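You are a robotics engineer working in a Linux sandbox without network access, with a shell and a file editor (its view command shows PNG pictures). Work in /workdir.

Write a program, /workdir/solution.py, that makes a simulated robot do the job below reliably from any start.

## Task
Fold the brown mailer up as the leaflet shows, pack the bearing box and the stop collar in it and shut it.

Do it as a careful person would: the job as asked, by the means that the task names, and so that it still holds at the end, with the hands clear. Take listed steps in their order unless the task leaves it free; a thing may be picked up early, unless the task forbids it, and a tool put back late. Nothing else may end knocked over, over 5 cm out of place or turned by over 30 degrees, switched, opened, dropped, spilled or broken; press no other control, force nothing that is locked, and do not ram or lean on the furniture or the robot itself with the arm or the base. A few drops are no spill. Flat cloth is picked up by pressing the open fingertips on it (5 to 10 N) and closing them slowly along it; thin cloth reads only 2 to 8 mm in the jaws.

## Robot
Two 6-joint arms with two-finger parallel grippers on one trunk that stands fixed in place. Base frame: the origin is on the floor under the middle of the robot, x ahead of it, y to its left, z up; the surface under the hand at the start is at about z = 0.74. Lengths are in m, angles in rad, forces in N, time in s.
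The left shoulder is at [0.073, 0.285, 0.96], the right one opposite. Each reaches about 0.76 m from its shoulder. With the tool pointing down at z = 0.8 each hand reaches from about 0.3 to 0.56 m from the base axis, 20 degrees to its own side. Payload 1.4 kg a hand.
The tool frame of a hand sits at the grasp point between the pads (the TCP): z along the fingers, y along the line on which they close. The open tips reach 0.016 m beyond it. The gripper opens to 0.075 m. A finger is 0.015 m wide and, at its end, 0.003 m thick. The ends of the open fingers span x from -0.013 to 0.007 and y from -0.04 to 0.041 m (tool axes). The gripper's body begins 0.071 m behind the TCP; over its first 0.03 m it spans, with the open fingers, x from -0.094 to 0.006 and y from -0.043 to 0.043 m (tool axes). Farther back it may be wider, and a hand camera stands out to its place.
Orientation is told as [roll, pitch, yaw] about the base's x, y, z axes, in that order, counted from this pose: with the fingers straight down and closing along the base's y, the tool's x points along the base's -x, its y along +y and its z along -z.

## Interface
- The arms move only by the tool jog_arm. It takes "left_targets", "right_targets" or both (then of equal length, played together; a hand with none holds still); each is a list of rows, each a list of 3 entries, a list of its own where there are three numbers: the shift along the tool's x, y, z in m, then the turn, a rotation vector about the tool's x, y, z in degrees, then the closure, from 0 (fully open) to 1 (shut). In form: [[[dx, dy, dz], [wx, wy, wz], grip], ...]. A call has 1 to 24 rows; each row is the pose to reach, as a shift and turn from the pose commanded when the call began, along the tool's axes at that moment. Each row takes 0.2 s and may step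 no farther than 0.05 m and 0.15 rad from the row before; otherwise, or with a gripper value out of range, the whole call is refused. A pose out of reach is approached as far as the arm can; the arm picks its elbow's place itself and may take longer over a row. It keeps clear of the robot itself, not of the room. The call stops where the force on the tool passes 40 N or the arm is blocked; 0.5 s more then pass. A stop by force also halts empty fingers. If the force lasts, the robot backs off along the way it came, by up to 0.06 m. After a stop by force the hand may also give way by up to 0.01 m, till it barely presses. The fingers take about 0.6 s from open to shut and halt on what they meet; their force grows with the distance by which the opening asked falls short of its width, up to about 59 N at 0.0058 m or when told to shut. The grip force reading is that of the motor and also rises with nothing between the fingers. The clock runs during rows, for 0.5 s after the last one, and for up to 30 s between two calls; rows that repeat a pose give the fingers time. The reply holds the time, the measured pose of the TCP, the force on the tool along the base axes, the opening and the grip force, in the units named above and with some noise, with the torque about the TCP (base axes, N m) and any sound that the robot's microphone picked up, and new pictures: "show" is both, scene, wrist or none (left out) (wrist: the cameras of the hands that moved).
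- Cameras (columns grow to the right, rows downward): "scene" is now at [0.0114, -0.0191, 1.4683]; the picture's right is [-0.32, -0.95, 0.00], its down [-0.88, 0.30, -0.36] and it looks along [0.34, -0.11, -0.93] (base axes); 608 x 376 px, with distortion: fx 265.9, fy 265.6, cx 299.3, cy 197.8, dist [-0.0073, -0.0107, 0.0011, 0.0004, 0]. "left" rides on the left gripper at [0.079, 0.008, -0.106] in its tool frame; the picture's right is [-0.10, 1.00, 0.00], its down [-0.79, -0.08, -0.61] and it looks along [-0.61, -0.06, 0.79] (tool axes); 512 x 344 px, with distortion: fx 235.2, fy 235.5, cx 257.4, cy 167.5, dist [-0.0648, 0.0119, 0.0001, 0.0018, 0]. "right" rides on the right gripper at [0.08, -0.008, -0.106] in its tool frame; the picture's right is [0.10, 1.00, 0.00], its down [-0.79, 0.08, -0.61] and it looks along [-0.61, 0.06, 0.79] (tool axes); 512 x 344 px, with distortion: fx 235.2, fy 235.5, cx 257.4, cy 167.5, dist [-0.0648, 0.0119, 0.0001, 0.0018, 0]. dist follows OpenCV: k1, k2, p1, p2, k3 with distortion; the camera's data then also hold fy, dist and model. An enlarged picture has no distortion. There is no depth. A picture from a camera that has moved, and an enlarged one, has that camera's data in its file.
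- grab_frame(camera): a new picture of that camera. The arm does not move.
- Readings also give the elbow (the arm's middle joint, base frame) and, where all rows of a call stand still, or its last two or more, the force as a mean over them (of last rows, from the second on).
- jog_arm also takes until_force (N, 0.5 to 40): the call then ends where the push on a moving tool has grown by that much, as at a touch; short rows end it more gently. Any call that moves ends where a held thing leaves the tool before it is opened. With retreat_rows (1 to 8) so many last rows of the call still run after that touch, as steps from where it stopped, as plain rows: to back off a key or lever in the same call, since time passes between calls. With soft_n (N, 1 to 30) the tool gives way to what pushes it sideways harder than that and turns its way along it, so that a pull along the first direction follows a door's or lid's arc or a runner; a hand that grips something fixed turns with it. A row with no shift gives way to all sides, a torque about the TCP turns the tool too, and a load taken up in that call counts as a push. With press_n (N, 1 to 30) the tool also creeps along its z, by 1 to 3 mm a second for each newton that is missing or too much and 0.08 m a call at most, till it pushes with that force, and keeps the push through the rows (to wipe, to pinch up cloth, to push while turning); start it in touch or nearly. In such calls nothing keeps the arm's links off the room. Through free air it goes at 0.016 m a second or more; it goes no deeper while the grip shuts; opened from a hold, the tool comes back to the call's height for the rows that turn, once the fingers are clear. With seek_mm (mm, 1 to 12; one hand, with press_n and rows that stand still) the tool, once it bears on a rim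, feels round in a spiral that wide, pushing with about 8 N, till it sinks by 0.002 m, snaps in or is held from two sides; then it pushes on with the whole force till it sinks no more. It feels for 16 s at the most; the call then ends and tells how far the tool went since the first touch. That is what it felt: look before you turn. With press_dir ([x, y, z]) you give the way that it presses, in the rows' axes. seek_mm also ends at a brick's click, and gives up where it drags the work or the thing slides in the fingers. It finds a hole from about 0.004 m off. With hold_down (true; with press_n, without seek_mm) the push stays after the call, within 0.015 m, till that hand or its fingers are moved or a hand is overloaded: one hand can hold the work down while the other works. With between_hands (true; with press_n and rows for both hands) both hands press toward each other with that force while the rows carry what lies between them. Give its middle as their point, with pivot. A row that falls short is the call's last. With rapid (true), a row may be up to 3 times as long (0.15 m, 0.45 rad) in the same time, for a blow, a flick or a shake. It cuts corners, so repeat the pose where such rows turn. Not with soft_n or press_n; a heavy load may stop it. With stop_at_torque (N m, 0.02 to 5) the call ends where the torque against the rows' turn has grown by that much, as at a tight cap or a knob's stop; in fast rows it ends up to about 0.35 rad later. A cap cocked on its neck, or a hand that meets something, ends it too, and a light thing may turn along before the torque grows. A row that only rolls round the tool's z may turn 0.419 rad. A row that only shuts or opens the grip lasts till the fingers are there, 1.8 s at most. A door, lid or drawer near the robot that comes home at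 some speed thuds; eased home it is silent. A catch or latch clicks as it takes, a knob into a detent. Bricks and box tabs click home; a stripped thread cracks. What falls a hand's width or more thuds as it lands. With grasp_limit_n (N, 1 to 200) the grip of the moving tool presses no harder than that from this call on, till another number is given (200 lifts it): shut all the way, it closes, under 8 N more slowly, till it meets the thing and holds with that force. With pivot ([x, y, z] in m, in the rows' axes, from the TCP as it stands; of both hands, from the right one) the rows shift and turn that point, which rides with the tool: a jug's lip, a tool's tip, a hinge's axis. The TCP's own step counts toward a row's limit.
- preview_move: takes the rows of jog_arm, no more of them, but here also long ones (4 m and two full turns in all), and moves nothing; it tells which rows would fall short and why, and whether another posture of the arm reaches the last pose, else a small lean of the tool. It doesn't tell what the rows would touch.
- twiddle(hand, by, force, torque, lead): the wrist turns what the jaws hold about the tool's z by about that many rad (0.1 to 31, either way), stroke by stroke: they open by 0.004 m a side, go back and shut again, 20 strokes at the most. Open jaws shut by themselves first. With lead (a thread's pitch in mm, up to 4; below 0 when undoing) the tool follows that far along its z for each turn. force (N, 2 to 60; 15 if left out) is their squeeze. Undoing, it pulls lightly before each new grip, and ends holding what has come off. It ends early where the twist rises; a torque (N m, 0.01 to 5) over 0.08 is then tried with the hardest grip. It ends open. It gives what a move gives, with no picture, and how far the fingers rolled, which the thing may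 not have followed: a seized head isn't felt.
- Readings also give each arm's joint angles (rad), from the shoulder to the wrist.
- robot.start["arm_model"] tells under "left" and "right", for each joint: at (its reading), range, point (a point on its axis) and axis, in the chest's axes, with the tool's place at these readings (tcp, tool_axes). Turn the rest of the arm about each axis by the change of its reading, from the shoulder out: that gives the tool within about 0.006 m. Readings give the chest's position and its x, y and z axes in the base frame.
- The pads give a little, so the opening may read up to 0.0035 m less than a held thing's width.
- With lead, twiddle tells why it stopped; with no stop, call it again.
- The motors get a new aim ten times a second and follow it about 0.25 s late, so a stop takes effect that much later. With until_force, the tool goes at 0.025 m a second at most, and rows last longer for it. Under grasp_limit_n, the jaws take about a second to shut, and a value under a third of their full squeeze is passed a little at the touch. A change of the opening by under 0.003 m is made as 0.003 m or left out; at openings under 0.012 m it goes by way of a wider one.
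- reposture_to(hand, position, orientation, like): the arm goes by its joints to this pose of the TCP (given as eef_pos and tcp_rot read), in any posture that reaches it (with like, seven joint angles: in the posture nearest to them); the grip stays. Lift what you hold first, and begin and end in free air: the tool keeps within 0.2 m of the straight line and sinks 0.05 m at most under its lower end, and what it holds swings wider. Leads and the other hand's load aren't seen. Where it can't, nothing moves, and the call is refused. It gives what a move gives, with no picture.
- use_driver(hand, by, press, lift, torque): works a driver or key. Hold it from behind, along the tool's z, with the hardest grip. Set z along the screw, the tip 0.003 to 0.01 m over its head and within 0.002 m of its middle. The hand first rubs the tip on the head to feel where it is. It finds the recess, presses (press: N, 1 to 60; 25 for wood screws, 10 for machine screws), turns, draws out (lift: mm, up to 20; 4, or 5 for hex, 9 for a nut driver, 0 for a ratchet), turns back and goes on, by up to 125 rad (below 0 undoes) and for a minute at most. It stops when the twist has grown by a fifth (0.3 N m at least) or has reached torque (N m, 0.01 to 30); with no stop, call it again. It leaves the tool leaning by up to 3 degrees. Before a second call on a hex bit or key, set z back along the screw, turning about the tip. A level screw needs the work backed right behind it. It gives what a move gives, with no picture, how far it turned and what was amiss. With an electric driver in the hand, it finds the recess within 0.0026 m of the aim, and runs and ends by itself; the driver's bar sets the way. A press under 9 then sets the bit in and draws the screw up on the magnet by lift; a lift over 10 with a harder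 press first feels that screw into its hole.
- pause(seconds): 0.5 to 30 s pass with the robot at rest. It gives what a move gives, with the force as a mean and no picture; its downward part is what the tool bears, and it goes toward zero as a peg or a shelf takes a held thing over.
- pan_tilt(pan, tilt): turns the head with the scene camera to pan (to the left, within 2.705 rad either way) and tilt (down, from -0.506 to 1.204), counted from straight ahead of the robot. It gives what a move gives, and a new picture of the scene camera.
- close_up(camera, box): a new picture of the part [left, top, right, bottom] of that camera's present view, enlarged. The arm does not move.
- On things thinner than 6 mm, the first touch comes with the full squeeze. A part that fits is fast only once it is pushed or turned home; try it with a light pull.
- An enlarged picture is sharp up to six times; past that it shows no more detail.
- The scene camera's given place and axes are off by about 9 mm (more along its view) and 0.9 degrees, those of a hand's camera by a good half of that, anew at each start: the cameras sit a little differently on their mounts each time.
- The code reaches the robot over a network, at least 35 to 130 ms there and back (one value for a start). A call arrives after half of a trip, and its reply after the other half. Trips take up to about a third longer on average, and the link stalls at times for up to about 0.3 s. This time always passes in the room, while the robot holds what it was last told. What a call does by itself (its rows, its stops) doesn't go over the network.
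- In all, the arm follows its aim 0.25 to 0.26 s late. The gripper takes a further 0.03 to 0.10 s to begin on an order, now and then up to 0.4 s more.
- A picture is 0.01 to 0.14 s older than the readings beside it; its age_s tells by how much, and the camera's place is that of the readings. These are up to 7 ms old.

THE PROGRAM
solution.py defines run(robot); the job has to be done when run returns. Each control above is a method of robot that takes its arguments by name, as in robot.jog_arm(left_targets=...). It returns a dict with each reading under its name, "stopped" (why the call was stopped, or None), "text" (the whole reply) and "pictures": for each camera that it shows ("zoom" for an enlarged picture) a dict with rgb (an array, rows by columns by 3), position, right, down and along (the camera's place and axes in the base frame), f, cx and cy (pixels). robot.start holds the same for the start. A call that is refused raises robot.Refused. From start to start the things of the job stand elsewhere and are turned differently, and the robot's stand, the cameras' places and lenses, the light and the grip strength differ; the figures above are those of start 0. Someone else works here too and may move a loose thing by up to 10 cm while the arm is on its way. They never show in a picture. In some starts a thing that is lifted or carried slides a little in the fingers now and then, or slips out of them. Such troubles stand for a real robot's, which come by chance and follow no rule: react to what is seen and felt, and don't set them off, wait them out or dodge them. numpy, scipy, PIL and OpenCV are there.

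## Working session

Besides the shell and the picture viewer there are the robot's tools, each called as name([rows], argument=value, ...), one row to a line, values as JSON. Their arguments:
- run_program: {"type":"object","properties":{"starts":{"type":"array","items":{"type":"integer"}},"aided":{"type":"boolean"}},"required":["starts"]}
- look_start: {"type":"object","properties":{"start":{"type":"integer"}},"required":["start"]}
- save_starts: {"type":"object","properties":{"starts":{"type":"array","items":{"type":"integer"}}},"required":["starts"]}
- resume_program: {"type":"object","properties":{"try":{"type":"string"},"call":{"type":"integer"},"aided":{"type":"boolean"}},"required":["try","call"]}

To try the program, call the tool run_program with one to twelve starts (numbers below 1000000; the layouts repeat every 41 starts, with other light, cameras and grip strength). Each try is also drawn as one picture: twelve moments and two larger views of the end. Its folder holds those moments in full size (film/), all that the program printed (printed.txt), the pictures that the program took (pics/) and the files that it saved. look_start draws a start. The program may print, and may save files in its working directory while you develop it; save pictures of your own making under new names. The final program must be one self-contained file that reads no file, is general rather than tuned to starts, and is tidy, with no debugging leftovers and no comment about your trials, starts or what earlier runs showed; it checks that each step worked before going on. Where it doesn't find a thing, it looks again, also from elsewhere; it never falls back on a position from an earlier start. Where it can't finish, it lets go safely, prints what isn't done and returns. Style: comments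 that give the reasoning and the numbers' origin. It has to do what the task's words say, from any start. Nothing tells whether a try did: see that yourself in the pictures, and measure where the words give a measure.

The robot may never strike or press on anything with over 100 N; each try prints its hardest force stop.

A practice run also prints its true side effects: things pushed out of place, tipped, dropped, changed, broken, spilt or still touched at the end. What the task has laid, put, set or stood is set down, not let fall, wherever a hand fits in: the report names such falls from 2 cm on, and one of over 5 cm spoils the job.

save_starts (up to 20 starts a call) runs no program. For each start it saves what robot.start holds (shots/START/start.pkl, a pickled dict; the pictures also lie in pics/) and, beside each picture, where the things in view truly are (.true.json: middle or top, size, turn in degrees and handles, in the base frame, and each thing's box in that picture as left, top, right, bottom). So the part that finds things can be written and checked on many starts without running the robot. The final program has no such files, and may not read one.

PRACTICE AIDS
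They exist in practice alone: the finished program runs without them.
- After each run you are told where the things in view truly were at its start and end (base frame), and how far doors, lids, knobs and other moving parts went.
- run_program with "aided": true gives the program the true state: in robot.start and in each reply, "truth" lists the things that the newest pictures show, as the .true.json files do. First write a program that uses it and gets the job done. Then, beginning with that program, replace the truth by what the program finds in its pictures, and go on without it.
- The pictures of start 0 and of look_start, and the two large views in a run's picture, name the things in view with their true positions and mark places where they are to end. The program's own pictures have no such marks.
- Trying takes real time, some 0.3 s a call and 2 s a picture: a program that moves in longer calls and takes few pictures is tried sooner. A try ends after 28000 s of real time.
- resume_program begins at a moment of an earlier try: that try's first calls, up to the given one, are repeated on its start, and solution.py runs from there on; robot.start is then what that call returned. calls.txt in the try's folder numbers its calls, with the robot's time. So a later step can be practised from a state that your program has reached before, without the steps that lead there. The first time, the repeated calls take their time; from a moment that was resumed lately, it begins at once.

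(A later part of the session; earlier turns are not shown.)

```bash
cd /workdir; ls runs | tail -8; ls runs/092_start45; tail -c 1500 runs/092_start45/log.txt; echo; tail -5 runs/092_start45/calls.txt; echo; tail -c 1000 runs/092_start45/printed.txt; ls -la --time-style=full-iso runs/092_start45 | head -30
```

```text
089_start17
089_start3
089_start8
090_start42
090_start45
091_start45
092_start45
093_start45
calls.txt
film
film.png
log.txt
pics
printed.txt
solution.py
state_501.pkl
state_529.pkl
 [ 30.2 -56.5  43.7] e[0. 0. 2.] F[-0.2  0.2 -0. ] w0.5 | FW=90 LFE=90 LIW=86 LLW=93 lid=92 RBE=90 RFE=90 RIW=92 RLW=90 ROW=90 RWT=87 TF=88 M[394, -11, 741] -87.0
548 1091s dragged r [ 33.8 -54.1  43.8] e[4. 2. 2.] F[ 1.  -0.3 -0.2] w0.5 | FW=90 LFE=90 LIW=86 LLW=93 lid=92 RBE=90 RFE=90 RIW=92 RLW=90 ROW=90 RWT=87 TF=88 M[394, -11, 741] -87.0
locate None () [349.7 -14.7 -87.8] moved [-0.3  0.3  4.2] 36 0.18 iou 0.544 | LBE=90 LFE=90 LIW=86 LLW=93 LOW=90 LWT=93 RBE=90 RFE=90 RIW=92 RLW=90 ROW=90 RWT=87 M[394, -11, 741] -87.0
searched [358. -31. -48.]
locate None () [359.1 -25.8 -52.4] moved [ 1.1  5.2 -4.4] 23 0.09 iou 0.534 | LBE=90 LFE=90 LIW=86 LLW=93 LOW=90 LWT=93 lid=92 RBE=90 RFE=90 RIW=92 RLW=90 ROW=90 RWT=87 M[394, -11, 741] -87.0
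searched [362. -43.  -4.]
locate None () [358.3 -42.2  -3.6] moved [-3.7  0.8  0.4] 22 0.09 iou 0.61 | LBE=90 LFE=90 LIW=86 LLW=93 LOW=90 LWT=93 lid=92 RBE=90 RFE=90 RIW=92 RLW=90 ROW=90 RWT=87 M[394, -11, 741] -87.0
searched [386. -23.  40.]
Traceback (most recent call last):
  File "solution.py", line 8, in run
    j.fold(j.scripts); log('FINISHED')
    ~~~~~~^^^^^^^^^^^
  File "/workdir/src/l_run.py", line 108, in fold
    self.make_room(scripts[:1], 26)
    ~~~~~~~~~~~~~~^^^^^^^^^^^^^^^^^
  File "/workdir/src/l_run.py", line 96, in make_room
    self.locate()
    ~~~~~~~~~~~^^
  File "/workdir/src/g_job.py", line 164, in locate
    raise Failed('the mailer does not look as it should')
a_geom.Failed: the mailer does not look as it should


599 1098.6 s close_up
600 1099.8 s pan_tilt
601 1099.9 s close_up
602 1101.1 s pan_tilt
603 1104.0 s pan_tilt

shut has not worked: lid at 108 degrees, tuck at 90 degrees, left wing at 93 degrees, right wing at 91 degrees
shut was broken off: stopped in row 15 (right hand): the force on the tool passed its limit at 40 N (the readings are from after the stop); the commanded pose is now the measured one
shut has not worked: lid at -24 degrees, tuck at 92 degrees, left wing at 85 degrees, right wing at 95 degrees
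total 20060
drwxr-xr-x   4 agent agent    4096 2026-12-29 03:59:40.472377309 +0000 .
drwxr-xr-x 175 agent agent    4096 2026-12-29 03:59:58.176378056 +0000 ..
-rw-r--r--   1 agent agent   12069 1970-01-01 00:00:00.000000000 +0000 calls.txt
drwxr-xr-x   2 agent agent    4096 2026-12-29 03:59:40.424377307 +0000 film
-rw-r--r--   1 agent agent 1213926 1970-01-01 00:00:00.000000000 +0000 film.png
-rw-r--r--   1 agent agent    8611 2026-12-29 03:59:24.448376633 +0000 log.txt
drwxr-xr-x   2 agent agent    4096 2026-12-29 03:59:26.646337297 +0000 pics
-rw-r--r--   1 agent agent     405 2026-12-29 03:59:08.533659292 +0000 printed.txt
-rw-r--r--   1 agent agent     542 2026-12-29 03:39:22.569553774 +0000 solution.py
-rw-r--r--   1 agent agent 9637742 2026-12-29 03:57:39.552372209 +0000 state_501.pkl
-rw-r--r--   1 agent agent 9637740 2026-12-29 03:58:41.516374822 +0000 state_529.pkl
```

```bash
cd /workdir; cat src/i_shut.py; cat src/l_run.py
```

```text
from h_fold import *  #DEV


# ---------------------------------------------------------------- shutting the lid

BENT=118
def facing(back, jaw):
    """Lean and roll of a hand whose wrist lies toward back and whose finger 1 lies toward jaw."""
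    z = -unit(back)
    y = unit(jaw - (jaw @ z) * z)
    return attitude_of(np.column_stack([np.cross(y, z), y, z]))


class Shutter(Folder):
    """Pictures 6 and 7 of the leaflet: wings, tuck and lid. The packed tray slides at 1 N, so it is always held."""

    def on_wall(self, hand):
        """Holds the tray down by the top of a side wall, outside the lid's way."""
        way = self.way(hand, (91, -22, WALL + CARD), (30, -8, 0))
        self.rig.go({hand: way.but(way.point - 60 * way.pose[:3, 2])})
        self.touch(hand, way, 12)
        self.rig.go({hand: self.rig.here(hand, 26 * unit(0.4 * way.pose[:3, 2] - UP))}, step=14, settle=1)
        self.st('on wall', hand)

    def at_tuck(self, hand, lid, fold, slant, width=20, back=0, shift=0):
        """The jaws round the tuck at these angles, the hand in its plane and slanted toward its own side.

        back draws the hand off along the fingers, and shift moves it toward the tuck's inner face."""
        T = panel_poses({**self.angles, 'lid': lid, 'tuck': fold})['tuck']
        wrist = vec(sin(slant), cos(slant), 0)
        lean = facing(T[:3, :3] @ wrist, T[:3, 2])
        return self.way(hand, apply(T, (35, TUCK_Y + 21, shift) + back * wrist), lean, width)

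    def take_tuck(self, hand, tilt, slant, squeeze):
        """Grips the tuck, tilted inward so far that the arm reaches it, and gives the lid's angle.

        The lid reads 4 degrees too far shut in the pictures. The jaws come in wide open."""
        rig, lid = self.rig, self.angles['lid'] - 4
        fold = max(tilt - lid, self.angles.get('tuck', 0))
        shift = -0.3 * (fold - self.angles.get('tuck', 0))
        rig.go({hand: [self.at_tuck(hand, lid, fold + 20, slant, OPENING, 110, shift - 16),
                       self.at_tuck(hand, lid, fold, slant, OPENING, 70, shift)]})
        rig.go({hand: [self.at_tuck(hand, lid, fold, slant, OPENING, 0, shift),
                       self.at_tuck(hand, lid, fold, slant, 45, 0, -2)]}, step=15)
        rig.gripping.add(hand)
        rig.go({hand: rig.way[hand]}, settle=4, grasp_limit_n=squeeze)
        self.st('gripped', hand)
        self.angles['lid'] = lid
        return lid

    def leave_tuck(self, hand):
        """Takes the force off the tuck before letting go, or the arm would fling the tray."""
        rig = self.rig
        rig.go({hand: rig.here(hand)}, step=10)
        rig.gripping.discard(hand)
        here = rig.here(hand).but(width=60)
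        rig.go({hand: here}, settle=3, grasp_limit_n=200)
        rig.go({hand: here.but(here.point - 75 * here.pose[:3, 2])}, step=25)

    def fold_wing(self, hand):
        """Folds a wing in while the other hand holds the lid by its tuck."""
        self.take_tuck(OTHER[hand], 2, 58, 45)
        self.crease_wing(hand)
        self.leave_tuck(OTHER[hand])

    def bend_tuck(self, hand):
        """Turns the gripped tuck to 106 degrees, from which it comes back to about 55."""
        lid = self.take_tuck(hand, 19, 35, 30)
        self.rig.go({hand: self.at_tuck(hand, min(lid, -25), 106, 35)}, step=15, settle=1)
        self.st('bent', hand)
        self.rig.go({hand: self.at_tuck(hand, lid, 58, 35)}, step=15)
        self.leave_tuck(hand)
        self.angles['tuck'] = 56

    def crease_wing(self, hand, gap=14):
        """Overbends a wing with the outer finger, and then pinches it against the lid.

        A wing has to stand at a full 90 degrees to pass inside the side wall. That takes 170, and
        more force than the lid's crease bears, so the last of it is done between the jaws."""
        rig, R = self.rig, turn(0, max(self.angles['back'] + self.angles['lid'] + 2, 71))
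        lean = facing(R @ (cos(28), sin(28), 0), -R[:, 2])

        def path(fold, out=38, off=3):
            point, push = self.on('right wing', WING_X + out, LID_Y + 66, -off, right_wing=fold)
            return self.way(hand, point, lean, np.interp(fold, (15, 70, 110, 140), (0, 62, 62, 44)), -1, push)
        rig.go({hand: [path(0, 90, -20).but(force=0), path(0, 80, 12).but(force=0)]})
        rig.go({hand: path(0, 38, 12).but(force=0)}, step=20)
        self.st('behind', hand)
        self.bend(hand, path, 0, 138, 0.8, 7, stride=18)
        rig.go({hand: path(162).but(force=2 * path(162).force, width=36)}, step=8, settle=1)
        self.st('deep', hand)
        middle = Way.of(rig.way[hand].pose, 36)
        rig.go({hand: middle.but(width=gap)}, settle=3)
        self.st('pinched', hand)
        rig.go({hand: middle.but(width=70)}, settle=3)
        rig.go({hand: [path(110).but(force=0), path(80, 38, 12).but(force=0), path(80, 38, 50).but(force=0)]}, step=15)
        self.angles[hand + ' wing'] = 90

    def lower_lid(self, hand):
        """Pushes the lid down to 78 degrees, so that it stays at about 40 with the wings' corners in the tray."""
        rig, start = self.rig, self.angles['lid']

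        def path(lid, off=4, x=64):
            point, push = self.on('lid', x, LID_Y + 85, -off, lid=lid)
            return self.way(hand, point, (np.interp(lid, (10, 70), (52, 30)), -7, 0), 0, 0, push)
        rig.go({hand: [path(start, off, x).but(force=0) for off, x in ((-30, 150), (26, 110), (26, 64))]}, step=30)
        reached = self.bend(hand, path, start, 78, 0.8, 6, stride=18)
        self.ease(hand, path, reached, 25)
        self.let_go(hand, (60, 0, 50))
        self.angles['lid'] = 40

    def tuck_in(self, hand):
        """Guides the tuck in behind the front wall with one finger, and presses the lid shut with the other.

        The tuck's edge clears the wall by a mm for each degree that it is bent beyond 104, and it
        lags the finger by some 4 degrees. Much more would take away the spring that holds the lid shut."""
        rig, start, bent = self.rig, self.angles['lid'], BENT + 3 * self.tries

        def finger(lid, fold, off=2.5):
            point, push = self.on('tuck', -12, TUCK_Y + 38, -off, lid=lid, tuck=fold)
            return self.way(hand, point, (26, -24, 90), 56, 1, push)

        def path(fold):
            return finger(np.interp(fold, (56, 112), (start, 53)), fold)
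        rig.go({hand: [finger(start, 56, 70).but(force=0), finger(start, 56, 14).but(force=0)]}, step=30)
        self.bend(hand, path, 56, bent - 4, 0.5, 7, stride=15)
        force = rig.way[hand].force
        for lid in (55, 60, 65, 70, 71, 71):
            way = finger(lid, bent)
            force = force + 0.14 * (way.point - rig.point(hand))
            rig.go({hand: way.but(force=force)}, step=5, settle=1)
            self.st(f'enter {lid} {force.round(1)}', hand)
        rig.go({hand: rig.here(hand, force - 3 * UP, -way.offset[1])}, step=5, settle=1)
        self.st('rear', hand)

        def presser(lid, force):
            point, push = self.on('lid', -12, LID_Y + 58, -2.5, lid=lid)
            return self.way(hand, point, (18, 0, 90), OPENING, -1, force * push)
        for lid, force in ((78, 6), (91, 9), (91, 16)):
            rig.go({hand: presser(lid, force)}, step=7, settle=1)
            self.st(f'lid {lid} clicks {rig.clicks}', hand)
        self.let_go(hand)
        self.angles.update(lid=90, tuck=90)

    def look_at_lid(self, hand):
        """From the head, a lid that is ajar has the very outline of a shut one. So a hand looks from the side."""
        self.rig.go({hand: self.way(hand, (180, 0, 165), (34, 0, 90), OPENING)}, settle=2)
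        self.measure(hand, 'lid', 'tuck')

    def shut(self, hand):
        """Bends the tuck, lowers the lid and tucks it in, with a look after each; what already stands is left so."""
        self.on_wall(OTHER[hand])
        for action, fold, least in ((self.bend_tuck, 'tuck', 25), (self.lower_lid, 'lid', 25)):
            if self.angles.get(fold, 0) < least:
                action(hand)
                self.rest(hand)
                self.locate('lid', 'tuck')
                if self.angles[fold] < least:
                    raise Missed(f'the {fold} has sprung back')
        self.tuck_in(hand)
        self.let_go(OTHER[hand], (40, 0, 60))
from k_goods import *  #DEV


# ---------------------------------------------------------------- the whole job

def steps_for(worker):
    """The leaflet's steps in order; the goods go in before the first wing is folded."""
    other = OTHER[worker]
    return [('lift_back', worker), ('lift_front', worker), ('fold_back', worker), ('fold_front', worker),
            ('ear_in', worker, 'back'), ('ear_in', other, 'back'), ('ear_in', worker, 'front'), ('ear_in', other, 'front'),
            ('stand_walls', other), ('side_wall', other), ('press_home', other), ('side_wall', worker), ('press_home', worker),
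            ('packing',), ('fold_wing', other), ('fold_wing', worker), ('shut', worker)]


def aims(name, hand, wall=None):
    """The folds that are measured after a step, with the range in which each has to stand."""
    return {'lift_back': {'back': (33, 120)},
            'lift_front': {'front': (22, 120), 'back': (30, 120)},
            'fold_back': {'back': (84, 115), 'lid': (-45, -8), 'front': (15, 120)},
            'fold_front': {'front': (84, 115), 'back': (80, 115), 'lid': (-45, 0)},
            'ear_in': {f'{hand} {wall} ear': (50, 120), 'front': (70, 115), 'back': (70, 115)},
            'stand_walls': {'back': (85, 115)},
            'press_home': {f'{hand} outer': (78, 102)},
            'side_wall': {f'{hand} outer': (78, 102), 'lid': (-45, 20)},
            'fold_wing': {f'{hand} wing': (80, 120), 'lid': (-45, 20), 'tuck': (-30, 120)},
            'shut': {'lid': (80, 105), 'tuck': (70, 120), 'left wing': (70, 120), 'right wing': (70, 120)}}[name]


class Foreman(Packer):
    """Plans where each step is done, has it done, and checks it before the next."""

    scripts = ()

    def plan(self, worker):
        """Goes through the job in thought: (rating, scripts, outlines of the ground that it takes up)."""
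        scripts, states = [], [{}]
        for step in steps_for(worker):
            scripts.append(Script(self, step, states[-1]))
            states.append(scripts[-1].angles)
        place, done, rating, ground = self.place, 0, 0, []
        fingers = block((-25, 25), (-25, 25), (0,))[[0, 1, 3, 2]]
        while done < len(scripts):
            goal, room, count = self.choose_place(scripts[done:], place)
            strokes = self.plan_strokes(place, states[done], goal) if 'right outer' not in states[done] else []
            if 'right outer' not in states[done]:
                rating -= max(remoteness(strokes[-1][0][-1] if strokes else place, goal) - 10, 0)
            log('plan', worker, scripts[done].step, goal, round(room), count, len(strokes))
            for path, grips in strokes:
                for frame, spot in zip(on_table(path), path):
                    ground += low_card(spot, states[done])
                    ground += [apply(frame, fingers + (*grip[:2], 0)) for grip in grips.values()]
            for script in scripts[done:done + count]:
                if script.step[0] not in ('packing', 'fold_wing', 'shut'):
                    ground += script.low_parts(goal)
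            rating += min(room, 15) - 20 - 3 * max(-room, 0)
            place, done = goal, done + count
        return rating, scripts, ground

    def clear_ground(self, ground):
        """Parks the goods where neither blank nor hands will touch them."""
        grid = self.rig.bench.grid
        distance = grid.distance(grid.fill(ground))
        for item in self.items:
            for _ in range(6):
                if grid.lookup(distance, item.place) > 45 and self.packing_hand(item)[0] > 5:
                    break
                spot = self.free_spot(item, lambda points: grid.lookup(distance, points))
                log('park', item.name, item.place, spot, grid.lookup(distance, spot))
                if np.linalg.norm(spot - item.place[:2]) < 20:
                    break
                if not self.attempt(self.park, item, spot):
                    self.attempt(self.find, item)
            else:
                raise Failed(f'the {item.name} could not be moved out of the way')

    def make_room(self, scripts, wanted=ROOMY - 6):
        """Moves the mailer unless the next step has room where it is."""
        goal = None
        for _ in range(10):
            room = scripts[0].room(self.rig, self.place[None])[0]
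            if room > wanted and (goal is None or remoteness(self.place, goal) < 25):
                break
            if goal is None:
                goal, best, _ = self.choose_place(scripts, self.place)
            log('make room', round(room), goal, round(best))
            if room > best - 6 and remoteness(self.place, goal) < 25:
                break
            if any(self.angles.get(f'{hand} outer', 0) > 45 for hand in SIDE):
                self.attempt(self.drag, goal)
            elif stroke := self.plan_stroke(self.place, self.angles, goal, [item.place for item in self.items]):
                self.attempt(self.slide, *stroke)
            elif len(scripts) > 1:      # no slide leads there, so a place for the next step alone must do
                goal, scripts = None, scripts[:1]
            else:
                break
            self.locate()
        log('room', scripts[0].step, round(room))
        if room < -12:
            raise Failed('there is no room on the bench for the next fold')

    def fold(self, scripts):
        """Has the next step done, up to four times, until the folds stand as they should."""
        name, *arguments = scripts[0].step
        ranges = aims(name, *arguments)
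        for tries in range(4):
            self.tries = tries
            if tries:
                self.make_room(scripts[:1], 26)
            else:
                self.make_room(scripts)
            self.save(f'before {name}')  #DEV
            before = self.place
            self.attempt(getattr(self, name), *arguments)
            self.locate(*ranges)
            unseen = name == 'shut' and not self.attempt(self.look_at_lid, *arguments)
            # A front ear stands against card in the picture. One that jams shoves the mailer along instead.
            jammed = name == 'ear_in' and remoteness(self.place, before) > 16 and tries < 2
            loose = name == 'press_home' and not self.rig.clicks
            if not (unseen or jammed or loose) and all(low <= self.angles[fold] <= high for fold, (low, high) in ranges.items()):
                log('DONE', scripts[0].step, {k: round(self.angles[k]) for k in ranges}, self.true())
                return
            print(f'{name} has not worked:', ', '.join(f'{fold} at {self.angles[fold]:.0f} degrees' for fold in ranges))
            log('NOT DONE', scripts[0].step, {k: round(self.angles[k]) for k in ranges}, self.true())
            for hand in SIDE:       # a side wall that has not caught unrolls as it falls back
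                if (outer := self.angles.get(f'{hand} outer', 0)) < 75:
                    self.angles[f'{hand} top'], self.angles[f'{hand} inner'] = (47, 65) if outer > 30 else (0, 0)
        raise Failed(f'the step {name} did not succeed')

    def pack(self, item, scripts):
        """Gets the item into the tray; one that lies awkwardly is first moved, or the tray moved off it."""
        grid = self.rig.bench.grid
        for _ in range(8):
            ground = grid.distance(grid.fill(footprint(self.place, {})))
            if self.packing_hand(item)[0] > -5:
                self.make_room(scripts)
                self.attempt(self.stow, item)
            elif max(self.access(item).values()) > -8:
                self.attempt(self.park, item, self.free_spot(item, lambda points: grid.lookup(ground, points) - 30))
            else:
                self.attempt(self.drag, self.place + (*(50 * unit((self.place - item.place)[:2])), 0))
            self.locate()
            if self.packed(item):
                return
            self.attempt(self.find, item)
        raise Failed(f'the {item.name} could not be packed')

    def prepare(self):
        """Finds everything, chooses the hand that folds the long walls, and clears the ground for that plan."""
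        self.survey()
        for item in self.items:
            if not self.see(item, self.rig.overview):
                self.find(item)
        self.attempt(self.rest)
        self.map_reach()
        _, self.scripts, ground = max((self.plan(worker) for worker in ('right', 'left')), key=lambda plan: plan[0])
        self.clear_ground(ground)
        self.locate()

    def work(self):
        """Does the steps in their order; self.scripts holds those that are still to do."""
        while self.scripts:
            if self.scripts[0].step == ('packing',):
                self.make_room(self.scripts)
                self.save('before pack')  #DEV
                for item in self.items:
                    self.pack(item, self.scripts)
            else:
                self.fold(self.scripts)
            self.scripts = self.scripts[1:]


def run(robot):
    foreman = Foreman(robot)
    try:
        foreman.prepare()
        foreman.work()
        print('The mailer is folded, packed and shut.')
        log('FINISHED')
    except Exception as trouble:    # whatever went wrong, the hands are not left pressing on anything
        import traceback; log(traceback.format_exc()[-700:])  #DEV
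        foreman.retreat()
        steps = ', '.join(' '.join(script.step).replace('_', ' ') for script in foreman.scripts)
        print(f'Gave up: {trouble}. Not done: {steps or "all of the folding, packing and shutting"}.')
```

```bash
cd /workdir; cat src/g_job.py
```

```text
from f_rig import *  #DEV


# ---------------------------------------------------------------- finding things

# Lean, roll and height of the hand for the calibration views: between them they move every joint.
SIGHTS = (((10, -10, 0), 110), ((35, 0, 20), 75), ((15, -20, 85), 100), ((20, -15, -40), 90))


class Job:
    """What is known of the mailer and the goods, and the looks and touches that all steps share."""

    def __init__(self, robot):
        self.rig = Rig(robot)
        self.place, self.angles = vec(400, 0, AHEAD), {}      # mid-bench, until the blank is found
        self.tries = 0      # how often the present step has failed
        self.items = goods()

    def resting(self, hand):
        """Up and to the side, out of the scene camera's view of the mailer."""
        return Way.at((0, np.clip(self.place[1], -110, 110), AHEAD), (-300 * SIDE[hand], 340, 210), (0, 0, 0), OPENING)

    def rest(self, *hands):
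        """Takes the hands, or both, to their resting places."""
        hands = hands or tuple(SIDE)
        self.rig.go({hand: self.resting(hand) for hand in hands})
        for hand in sorted(self.rig.unsure & set(hands)):
            self.rig.confirm(hand)
        self.rig.resting |= set(hands)

    def retreat(self):
        """Opens the jaws a little and draws each hand back along its fingers, then rests."""
        rig = self.rig
        rig.gripping.clear()
        for hand in sorted(set(SIDE) - rig.resting, key=lambda hand: -rig.point(hand)[2]):
            here = Way.of(rig.tool(hand), min(rig.width(hand) + 16 * (rig.width(hand) > 1), OPENING))
            back = here.but(here.point - 70 * here.pose[:3, 2])
            with suppress(Missed):
                rig.go({hand: [here] * 3 + [back, back.raised(max(TABLE + 130 - back.point[2], 0))]}, step=25, grasp_limit_n=200)
        for hand in 2 * tuple(SIDE):
            if hand not in rig.resting:
                with suppress(Missed):
                    self.rest(hand)

    def attempt(self, action, *arguments):
        """Does something; if a move is stopped, gets clear so that the state can be looked at."""
        try:
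            action(*arguments)
            self.rest()
            return True
        except Missed as trouble:
            log('MISSED', action.__name__, trouble)
            print(f'{action.__name__} was broken off: {trouble}')
            self.retreat()
            return False

    def stand_aside(self):
        """Takes both hands out of the view of the whole bench, and gives a picture of it."""
        self.rig.go({hand: [Way.at((0, 0, AHEAD), (-420 * s, 340, 215), (0, -10, 0), OPENING),
                            Way.at((0, 0, AHEAD), (-600 * s, 240, 220), (20 * s, -10, 40 * s), OPENING)]
                     for hand, s in SIDE.items()})
        return self.rig.scene_picture()

    def survey(self):
        """Finds the flat blank and calibrates on it, anew if it has not lain still meanwhile."""
        rig = self.rig
        for pan in (0.3, -0.3, 0, 0):
            picture = self.stand_aside()
            self.place, share = match_mailer(picture, {}, vec(400, -50), 300, np.arange(-180, 180, 4))
            log('blank', self.place, round(share, 2))
            if share < 0.4:     # a whole blank scores about twice that; look again with the head turned
                rig.pan = pan
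                continue
            rig.bench = Bench(picture, self.place)
            enough = self.attempt(self.calibrate)
            picture = self.stand_aside()
            self.locate()
            shift = self.place - rig.calibration.place
            if enough and np.linalg.norm(shift[:2]) < 5 and abs(wrap(shift[2])) < 1.5:
                rig.bench = Bench(picture, self.place)
                return
        raise Failed('the flat mailer could not be found and measured')

    def calibrate(self):
        """Shows the blank to all cameras. Each hand needs at least three good views of it."""
        rig = self.rig
        rig.calibration.begin(self.place)
        enough = rig.calibration.add(rig.close_up(np.vstack(footprint(self.place, {}))))
        spots = block((-90, -45, 0, 45, 90), range(-40, 161, 20), (0,))
        for hand in SIDE:
            s = -SIDE[hand]
            for lap, ((lean_x, lean_y, roll), height) in enumerate(SIGHTS * 2):
                if lap >= len(SIGHTS):
                    rig.calibration.review()
                    if rig.calibration.views(hand) >= 4:
                        break
                lean = (s * lean_x, lean_y, s * roll)
                sight = attitude(*lean) @ (-73, 0, 122)     # from the middle of the view to the fingertips
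                ways = [Way.at((*spot[:2], AHEAD), (height + 5 * lap * (lap >= len(SIGHTS))) * sight / sight[2], lean, OPENING)
                        for spot in apply(on_table(self.place), spots)]
                room = rig.room(hand, np.array([way.pose for way in ways]))
                cost = np.hypot(2 * spots[:, 0], spots[:, 1] - 70) + [abs(way.point[0] - 400) for way in ways]
                if room.max() > 12:
                    rig.go({hand: ways[np.where(room > 12, cost, np.inf).argmin()]}, settle=2)
                    rig.calibration.add(rig.hand_picture(hand))
            enough &= rig.calibration.views(hand) >= 3
            self.rest(hand)
        self.place = rig.calibration.place
        log('calibrated', round(rig.calibration.cost), self.place, *(a.errors[:6].round(1) for a in rig.arms.values()))
        if not enough:
            raise Missed('too few views of the blank were usable')

    def explain(self, picture, names):
        """Fits the mailer to a picture: (place, angles of the named folds, overlap with what is brown)."""
        camera, brown = inverse(picture.pose), warmth(cv2.GaussianBlur(picture.rgb, (0, 0), 1)) > BROWN
        seen = picture.hidden == 0

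        def model(x):
            angles = {**self.angles, **dict(zip(names, x[3:]))}
            return [{name: camera @ on_table(x[:3]) @ T for name, T in panel_poses(angles).items()}]

        def overlap(x):
            cover = card_cover(picture, model(x)[0]) > 0
            return np.sum(cover & brown & seen) / max(np.sum((cover | brown) & seen), 1)

        def fitted(x):
            reaches = (20, 14, 9, 5, 3, 2) if picture.arm is None else (9, 5, 3, 2)     # a hand's view is not enlarged
            fit = EdgeFit([picture], model, x, [15, 15, 5] + [20] * len(names), reaches)
            log('locate', picture.arm and picture.arm.name, names, fit.x.round(1), 'moved', (fit.x[:3] - self.place).round(1), fit.count(), round(fit.share(), 2), 'iou', round(overlap(fit.x), 3), self.true())
            return fit.x

        # Edges are sought only near the model. If the mailer has moved, the first fit may lead the folds astray.
        expected = [self.angles.get(name, 0) for name in names]
        x = fitted(np.r_[self.place, expected])
        if np.linalg.norm(x[:2] - self.place[:2]) > 8:
            x = max(x, fitted(np.r_[x[:3], expected]), key=overlap)
        # A fold that stands quite otherwise is found by its area, the one that explains the most first.
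        doubtful = set(range(3, len(x)))
        for _ in names:
            others = [(np.r_[x[:k], fold, x[k + 1:]], k) for k in doubtful for fold in range(-30, 111, 10)]
            other, k = max(others, key=lambda other: overlap(other[0]))
            if overlap(other) < overlap(x) + 0.004:
                break
            x = max(x, fitted(other), key=overlap)
            doubtful.remove(k)
        self.picture = picture  #DEV
        return x[:3], dict(zip(names, x[3:])), overlap(x)

    def locate(self, *names):
        """Measures the mailer's place and the named folds in an enlarged scene picture."""
        rig = self.rig
        for _ in range(3):
            corners = np.vstack(footprint(self.place, self.angles))
            picture = rig.close_up(np.vstack([corners + shift for shift in block((-15, 15), (-15, 15), (0,))]))
            place, angles, overlap = self.explain(picture, names)
            if overlap > 0.75:      # a right fit has 0.85 to 0.97
                self.place = place
                self.angles.update(angles)
                return
            # It has been shoved or moved, so it is sought in the whole view, up to 140 mm away.
            yaws = self.place[2] + np.arange(-44, 45, 4)
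            self.place = match_mailer(rig.scene_picture(), self.angles, self.place[:2], 140, yaws)[0]
            log('searched', self.place)
        raise Failed('the mailer does not look as it should')

    def measure(self, hand, *names):
        """Measures the named folds with a hand's camera. It sees brown things in the room too, which are left out."""
        picture = self.rig.hand_picture(hand)
        picture.hidden |= 1 - picture.region(apply(on_table(self.place), block((-105, 105), (-80, 70), (0, 170))))
        _, angles, overlap = self.explain(picture, names)
        if overlap < 0.5:
            raise Missed('the hand camera does not show the mailer where it should be')
        self.angles.update(angles)

    def see(self, item, picture, around=None, floor=0):
        """Looks for the item in a picture and notes its place; tells whether it was found."""
        spot = item.spot(picture, self.rig.bench, around)
        if spot is None:
            return False
        if picture is self.rig.overview:
            picture = self.rig.close_up(block((-65, 65), (-65, 65), (0,)) + (*spot, TABLE))
        ends = np.array([picture.pose[:3, 3], (*spot, TABLE + 10)])
        frames = {name: on_table(self.place) @ T for name, T in panel_poses(self.angles).items()}
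        screens = [apply(T, RINGS[name]) for name, T in frames.items() if apply(inverse(T), ends)[:, 2].prod() < 0]
        picture.hide(screens, max(5, int(picture.focal[0] / 130)))
        place = item.fit(picture, spot, floor)
        if place is not None:
            item.place = place
        return place is not None

    def find(self, item):
        """Looks for the item over the whole bench, then with the hand cameras where the robot hides it."""
        rig = self.rig
        if self.see(item, self.stand_aside()):
            return
        for out, roll in ((470, 70), (180, -60), (330, 0), (150, 75)):
            for hand, s in SIDE.items():
                rig.go({hand: Way.at((0, 0, AHEAD), (-out * s, 330, 200), (0, 0, -roll * s), OPENING)}, settle=1)
                found = self.see(item, rig.hand_picture(hand))
                self.rest(hand)
                if found:
                    return
        raise Failed(f'the {item.name} cannot be found')

    def way(self, hand, point, lean, width=0, finger=0, force=(0, 0, 0)):
        """A waypoint in the mailer frame, written for the right hand and mirrored for the left."""
        s = -SIDE[hand]
        flip = vec(s, 1, 1)
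        return Way.at(self.place, flip * point, vec(s, 1, s) * lean, width, s * finger, flip * force)

    def tip(self, hand):
        """Where the hand's point is, in the coordinates of way()."""
        return apply(inverse(on_table(self.place)), self.rig.point(hand)) * (-SIDE[hand], 1, 1)

    def touch(self, hand, way, height=70):
        """Comes down on a waypoint. Joint friction keeps the hand up to 5 mm above its aim."""
        self.rig.go({hand: [way.raised(height), way.raised(12)]})
        self.rig.go({hand: way.raised(-7)}, step=7, settle=1)

    def hold(self, hand, spot, lean=(25, 0, 90), width=OPENING, force=20, height=70):
        """Presses the blank onto the bench at spot. The push runs partly along the fingers, where the arm is stiff."""
        way = self.way(hand, (*spot, CARD), lean, width)
        self.touch(hand, way, height)
        self.rig.go({hand: self.rig.here(hand, force * unit(0.6 * way.pose[:3, 2] - UP))}, step=14, settle=1)
        self.st('hold', hand)

    def let_go(self, hand, shift=(0, 0, 60)):
        """Takes the force off first, since the soft arm would spring on, and then moves away by shift."""
        here = self.rig.here(hand)
        shift = turn(2, self.place[2]) @ (vec(-SIDE[hand], 1, 1) * shift)
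        self.rig.go({hand: [here, here.but(here.point + shift)]}, step=25)

    def peel(self, hand, edge, heading, to, lean=0, opening=OPENING):
        """Lifts a flap that lies flat on the bench; heading points out over its edge.

        Card cannot be pinched off a bench. So one fingertip presses on it just inside the flap's
        crease, and the other stands on the bench 6 mm outside the edge. The jaws close on the edge
        with 9 N, too little to buckle it. Then the hand tilts about the inner tip, up to the angle
        to, which leaves the flap standing at about 10 degrees. The tilt starts in small steps, so
        that the outer tip leaves the bench before it can lose the edge."""
        rig, edge, out = self.rig, vec(*edge, 0), vec(cos(heading), sin(heading), 0)
        inner = -1 if heading < -45 else 1
        level = rot(lean * out) @ attitude(0, 0, heading + 90 * (1 - inner))
        gap = 6 + 4 * self.tries
        middle = edge + (gap - opening / 2) * out + (CARD / 2 + 6 * abs(sin(lean))) * UP
        down = self.way(hand, middle, attitude_of(rot(-2.5 * np.cross(out, UP)) @ level), opening)
        side = -SIDE[hand] * inner
        hinge, press = np.cross(-side * down.pose[:3, 1], UP), unit(0.4 * down.pose[:3, 2] - UP)
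        self.touch(hand, down)
        self.cop('touch', hand)
        for _ in range(2):
            rig.go({hand: rig.here(hand, 26 * press, side * opening / 4)}, step=14, settle=2)
            self.cop('down', hand)
        rig.gripping.add(hand)
        rig.go({hand: rig.way[hand].but(width=opening - 4)}, settle=4, grasp_limit_n=9)
        self.cop('closed', hand)
        width = rig.width(hand)
        pivot = Way.of(rig.tool(hand), width, side * width / 2)
        rows = [{hand: pivot.turned(tilt * hinge).but(force=(26 - 4 * tilt / to) * press)}
                for tilt in (-1, -0.5, *np.linspace(-0.2, 1.6, 10), 2.2, 3, *np.linspace(4, to, 10))]
        rig.play(rows[:-2])
        held = rig.width(hand) > opening - gap - 15      # jaws that have missed the edge close on
        self.cop('tilting', hand)
        rig.play(rows[-2:])
        self.cop('tilted', hand)
        rig.gripping.discard(hand)
        rig.play([{hand: rig.way[hand].but(force=force * press, width=opening)} for force in (20, 16, 12, 8, 4)], grasp_limit_n=200)
        rig.go({hand: [rig.here(hand).raised(8), down.raised(60)]}, step=25)
        if not held:
            raise Missed('the finger did not catch the edge of the card')

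    def snap(self, tag, half=170, centre=(0, 0, 40)):  #DEV
        p = self.rig.close_up(apply(on_table(self.place), block((-half, half), (-half * .6, half * .6), (0,)) + centre))  #DEV
        cv2.imwrite(f'{self.rig.calls:03d}_{tag}.png', p.rgb[..., ::-1].astype(np.uint8))  #DEV
    #DEV<
    def true(self):
        T=self.rig.truth; ab=lambda n:''.join(w[0] for w in n.split()).upper() if ' ' in n else n
        if 'brown mailer' not in T: return ''
        m=T['brown mailer']
        return '| '+' '.join(f"{ab(n)}={T[n]['now']:.0f}" for n in sorted(self.rig.fresh) if 'now' in T[n] and abs(T[n]['now'])>0.6)+f" M{[round(1000*c) for c in m['centre']]} {m['yaw']}"+(f" tilt {m['tilt']}" if m['tilt'] else '')
    def cop(self,tag,hand):
        if isinstance(self.rig,Rehearsal): return
        rig=self.rig; T=rig.tool(hand); F=T[:3,:3].T@rig.load(hand); M=T[:3,:3].T@np.array(rig.reply[hand+'_moment'])*1000; G=inverse(on_table(self.place))@T; w=rig.width(hand)
        log(rig.calls,tag,'cop %.0f'%((M[0]+16*F[1])/F[2]) if abs(F[2])>2 else '','F',F.round(1),'tips',*(apply(G,(0,k*w/2,16)).round(1) for k in (1,-1)),'w%.1f'%w,'g',rig.reply[hand+'_gripper_force'],self.true())
    def st(self,tag,*hands):
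        if isinstance(self.rig,Rehearsal): return
        rig=self.rig; F=inverse(on_table(self.place))
        log(rig.calls,f"{rig.reply['t']:.0f}s",tag,*(f"{h[0]} {apply(F,rig.point(h)).round(1)} e{(F[:3,:3]@(rig.point(h)-rig.way[h].point)).round(0)} F{(F[:3,:3]@rig.load(h)).round(1)} w{rig.width(h):.1f}" for h in hands or SIDE),self.true())
    def save(self,tag=''):
        j=copy(self); j.rig=copy(self.rig); r=j.rig; r.robot=None; r.reply={k:v for k,v in r.reply.items() if k!='pictures'}; r.pictures=[]
        r.calibration=copy(r.calibration); r.calibration.sights=[]; r.calibration.mounts={}
        pickle.dump(j,open(f'state_{r.calls}.pkl','wb')); log('SAVED',r.calls,tag,f"{r.reply['t']:.0f}s")
    @classmethod
    def restore(cls,robot,run,n):
        j=pickle.load(open(f'/workdir/runs/{run}/state_{n}.pkl','rb')); j.__class__=cls; j.rig.robot=robot
        if hasattr(j,'k'): j.scripts=j.scripts[j.k:]; del j.k
        for s in j.scripts:
            if s.step==('reach_in',): s.step=('packing',)
        return j
    #DEV>
```

```bash
cd /workdir; grep -h "^locate None" runs/08[4-9]*/log.txt runs/09[13]*/log.txt 2>/dev/null | sed -E 's/.*iou ([0-9.]+).*/\1/' | sort -n | awk '{a[NR]=$1} END{print NR; for(i=1;i<=40;i++) printf "%s ", a[i]; print ""; print a[int(NR*.1)], a[int(NR*.5)]}'; grep -H "^locate None" runs/08[4-9]*/log.txt runs/09[13]*/log.txt | awk '{for(i=1;i<=NF;i++) if($i=="iou" && $(i+1)<0.85) print}' | cut -c1-200 | tail -30; cat /tmp/sol_main.py
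```

```text
35
0.83 0.832 0.838 0.84 0.846 0.847 0.853 0.855 0.867 0.868 0.87 0.871 0.871 0.872 0.876 0.877 0.881 0.881 0.885 0.889 0.902 0.903 0.921 0.922 0.922 0.928 0.929 0.935 0.967 0.982 0.982 0.982 0.983 0.985 0.986      
0.838 0.881
runs/091_start45/log.txt:locate None ('right outer', 'lid') [468.3 -64.4 -92.1  90.5 -24. ] moved [ 0.4 -2.4 -0. ] 196 0.91 iou 0.84 | LBE=90 LFE=90 LIW=86 LOW=90 LWT=93 RBE=90 RFE=90 RIW=102 RLW=18 R
runs/091_start45/log.txt:locate None ('right outer',) [468.5 -63.8 -92.   90.3] moved [0.2 0.5 0.1] 196 0.91 iou 0.838 | LBE=90 LFE=90 LIW=86 LOW=90 LWT=93 RBE=90 RFE=90 RIW=92 RLW=18 ROW=90 RWT=88 M[
runs/091_start45/log.txt:locate None ('left wing', 'lid', 'tuck') [364.7  30.9 -90.8  93.2 -22.6   9.9] moved [12.3 -0.2 -0.4] 182 0.88 iou 0.846 | LBE=90 LFE=90 LIW=86 LLW=94 LOW=90 LWT=93 RBE=90 RFE
runs/091_start45/log.txt:locate None ('left wing', 'lid', 'tuck') [364.7  30.9 -90.9  93.2 -22.7  10. ] moved [12.3 -0.2 -0.4] 185 0.89 iou 0.847 | LBE=90 LFE=90 LIW=86 LLW=94 LOW=90 LWT=93 RBE=90 RFE
runs/091_start45/log.txt:locate None () [365.9 -12.8 -90.4] moved [-4.1  2.2 -0.4] 192 0.91 iou 0.832 | LBE=90 LFE=90 LIW=86 LLW=94 LOW=90 LWT=93 RBE=90 RFE=90 RIW=92 RLW=18 ROW=90 RWT=88 M[367, -11, 
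runs/091_start45/log.txt:locate None ('right wing', 'lid', 'tuck') [373.1 -12.7 -89.8  91.  -20.4   4.6] moved [7.3 0.1 0.6] 190 0.94 iou 0.83 | LBE=90 LFE=90 LIW=86 LLW=94 LOW=90 LWT=93 RBE=90 RFE=90
import sys; sys.path.insert(0,'/workdir/src')
import l_run
def run(robot):
    l_run.run(robot)
    robot.pan_tilt(pan=2.5,tilt=-0.5)
```

```bash
cd /workdir; grep -h "^locate" runs/08[0-9]*/log.txt 2>/dev/null | head -3 | cut -c1-200;  grep -H "^locate" runs/08[2-9]*/log.txt | awk '{for(i=1;i<=NF;i++) if($i=="iou") print $(i+1)}' | sort -n | awk '{a[NR]=$1} END{print NR; for(i=1;i<=60;i++) printf "%s ", a[i]; print ""; print a[int(NR*.1)], a[int(NR*.5)]}'; grep -H "^locate" runs/08[2-9]*/log.txt | awk '{for(i=1;i<=NF;i++) if($i=="iou" && $(i+1)<0.81 && $(i+1)>0.7) print}' | cut -c1-150 | tail -20
```

```text
locate () [358.3 -94.9 -20.4] moved [ 0.1 -0.1  0. ] 192 0.95 iou 0.983 |  M[360, -95, 741] -21.0
locate () [ 281.3  -17.3 -105.2] moved [-0.2  0.1  0. ] 164 0.94 iou 0.97 |  M[280, -18, 741] -105.0
locate () [543.6 -14.3 136.6] moved [ 0.2 -0.3 -0. ] 240 0.94 iou 0.969 |  M[541, -15, 741] 137.0
1021
0.331 0.408 0.535 0.539 0.572 0.579 0.605 0.627 0.663 0.702 0.702 0.705 0.72 0.723 0.732 0.75 0.768 0.773 0.774 0.775 0.775 0.794 0.797 0.799 0.8 0.8 0.8 0.801 0.803 0.804 0.804 0.805 0.805 0.806 0.807 0.808 0.808 0.808 0.808 0.808 0.809 0.809 0.811 0.812 0.814 0.814 0.815 0.815 0.816 0.816 0.816 0.817 0.817 0.817 0.818 0.818 0.819 0.82 0.821 0.821 
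0.835 0.898
runs/087_start12/log.txt:locate ('right wing', 'lid', 'tuck') [352.    3.4 -84.2  90.2 -17.7   9.3] moved [ 6.4 -0.   0.6] 190 0.94 iou 0.8 | LBE=90 L
runs/087_start12/log.txt:locate ('right wing', 'lid', 'tuck') [352.1   3.2 -84.4  92.8  -9.1 -19.2] moved [ 6.4 -0.2  0.4] 176 0.88 iou 0.797 | LBE=90
runs/087_start15/log.txt:locate ('lid', 'tuck') [390.1 -12.4 -89.3 -22.8  50.7] moved [ 0.6 -0.1  0.2] 163 0.89 iou 0.803 | BW=89 FW=90 LBE=90 LIW=92 
runs/087_start15/log.txt:locate ('lid', 'tuck') [390.2 -12.8 -88.9 -23.1  35.6] moved [ 0.7 -0.4  0.6] 152 0.83 iou 0.808 | BW=89 FW=90 LBE=90 LIW=92 
runs/087_start15/log.txt:locate ('lid', 'tuck') [389.8 -12.6 -89.1 -22.8  34.9] moved [-0.4  0.1 -0.2] 156 0.79 iou 0.804 | LBE=90 LIW=93 LLW=90 LOW=9
runs/087_start15/log.txt:locate ('lid', 'tuck') [390.4 -12.7 -89.3 -26.3  54.8] moved [ 0.6 -0.1 -0.1] 169 0.89 iou 0.808 | BW=89 FW=90 LBE=90 LIW=93 
runs/087_start44/log.txt:locate ('left outer', 'lid') [445.   10.6 -96.3  90.4 -23.2] moved [0.1 1.  0. ] 222 0.93 iou 0.808 | LBE=90 LFE=90 LIW=103 L
runs/087_start44/log.txt:locate ('right outer', 'lid') [444.8   7.8 -96.3  90.6 -24.5] moved [-0.2 -2.7 -0. ] 198 0.93 iou 0.809 | LBE=90 LFE=90 LIW=9
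runs/087_start44/log.txt:locate ('right outer',) [444.8   7.8 -96.2  90.6] moved [ 0.1 -0.   0. ] 196 0.91 iou 0.805 | LBE=90 LFE=90 LIW=92 LOW=90 LWT
runs/087_start44/log.txt:locate () [444.8   7.8 -96.2] moved [ 0.  0. -0.] 205 0.94 iou 0.805 | LBE=90 LFE=90 LIW=92 LOW=90 LWT=88 RBE=90 RFE=90 RIW=9
runs/087_start44/log.txt:locate () [444.8   7.8 -96.2] moved [-0. -0.  0.] 206 0.95 iou 0.804 | FW=90 LIW=92 LOW=90 LWT=88 lid=-30 RBE=90 RIW=92 RLW=2
runs/087_start44/log.txt:locate () [444.9   7.8 -96.2] moved [ 0. -0.  0.] 203 0.94 iou 0.773 | FW=90 LIW=92 LOW=90 LWT=88 lid=-30 RBE=90 RIW=92 RLW=2
runs/087_start44/log.txt:locate () [444.8   7.8 -96.2] moved [-0.1  0.  -0. ] 205 0.94 iou 0.774 | FW=90 LIW=92 LOW=90 LWT=88 lid=-30 RIW=92 RLW=20 RO
runs/087_start46/log.txt:locate ('left wing', 'lid', 'tuck') [401.2  29.1 -88.3  90.6 -19.5   4.2] moved [16.9  0.1 -0.3] 199 0.96 iou 0.8 | LBE=90 LF
runs/087_start8/log.txt:locate ('back', 'lid', 'front') [410.4 -81.9 -94.9  -1.3 -27.7  64.5] moved [-22.7  -3.5   2.5] 130 0.42 iou 0.705 | RBE=-45 R
runs/087_start8/log.txt:locate ('back', 'lid', 'front') [410.4 -81.9 -94.9  -5.  112.5  64.9] moved [-22.7  -3.6   2.5] 122 0.43 iou 0.723 | RBE=-45 R
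runs/088_start8/log.txt:locate ('back', 'lid', 'front') [426.1 -81.9 -97.3  91.7 -24.8  34.4] moved [-6.9 -3.5  0.1] 152 0.6 iou 0.732 | RBE=-45 RFE=-
runs/088_start8/log.txt:locate ('back', 'lid', 'front') [412.5 -77.4 -98.7  89.8 -32.9  34.4] moved [-16.1  -2.6   1. ] 154 0.6 iou 0.702 | RBE=-45 RF
runs/088_start8/log.txt:locate ('back', 'lid', 'front') [412.5 -77.4 -98.7  89.5 -32.3  34.4] moved [-16.1  -2.7   1. ] 156 0.61 iou 0.702 | RBE=-45 R
runs/088_start8/log.txt:locate ('back', 'lid', 'front') [422.7 -75.9 -98.1  87.6 -20.8  34.4] moved [-4.2 -1.9  1.6] 148 0.59 iou 0.72 | RBE=-45 RFE=-
```

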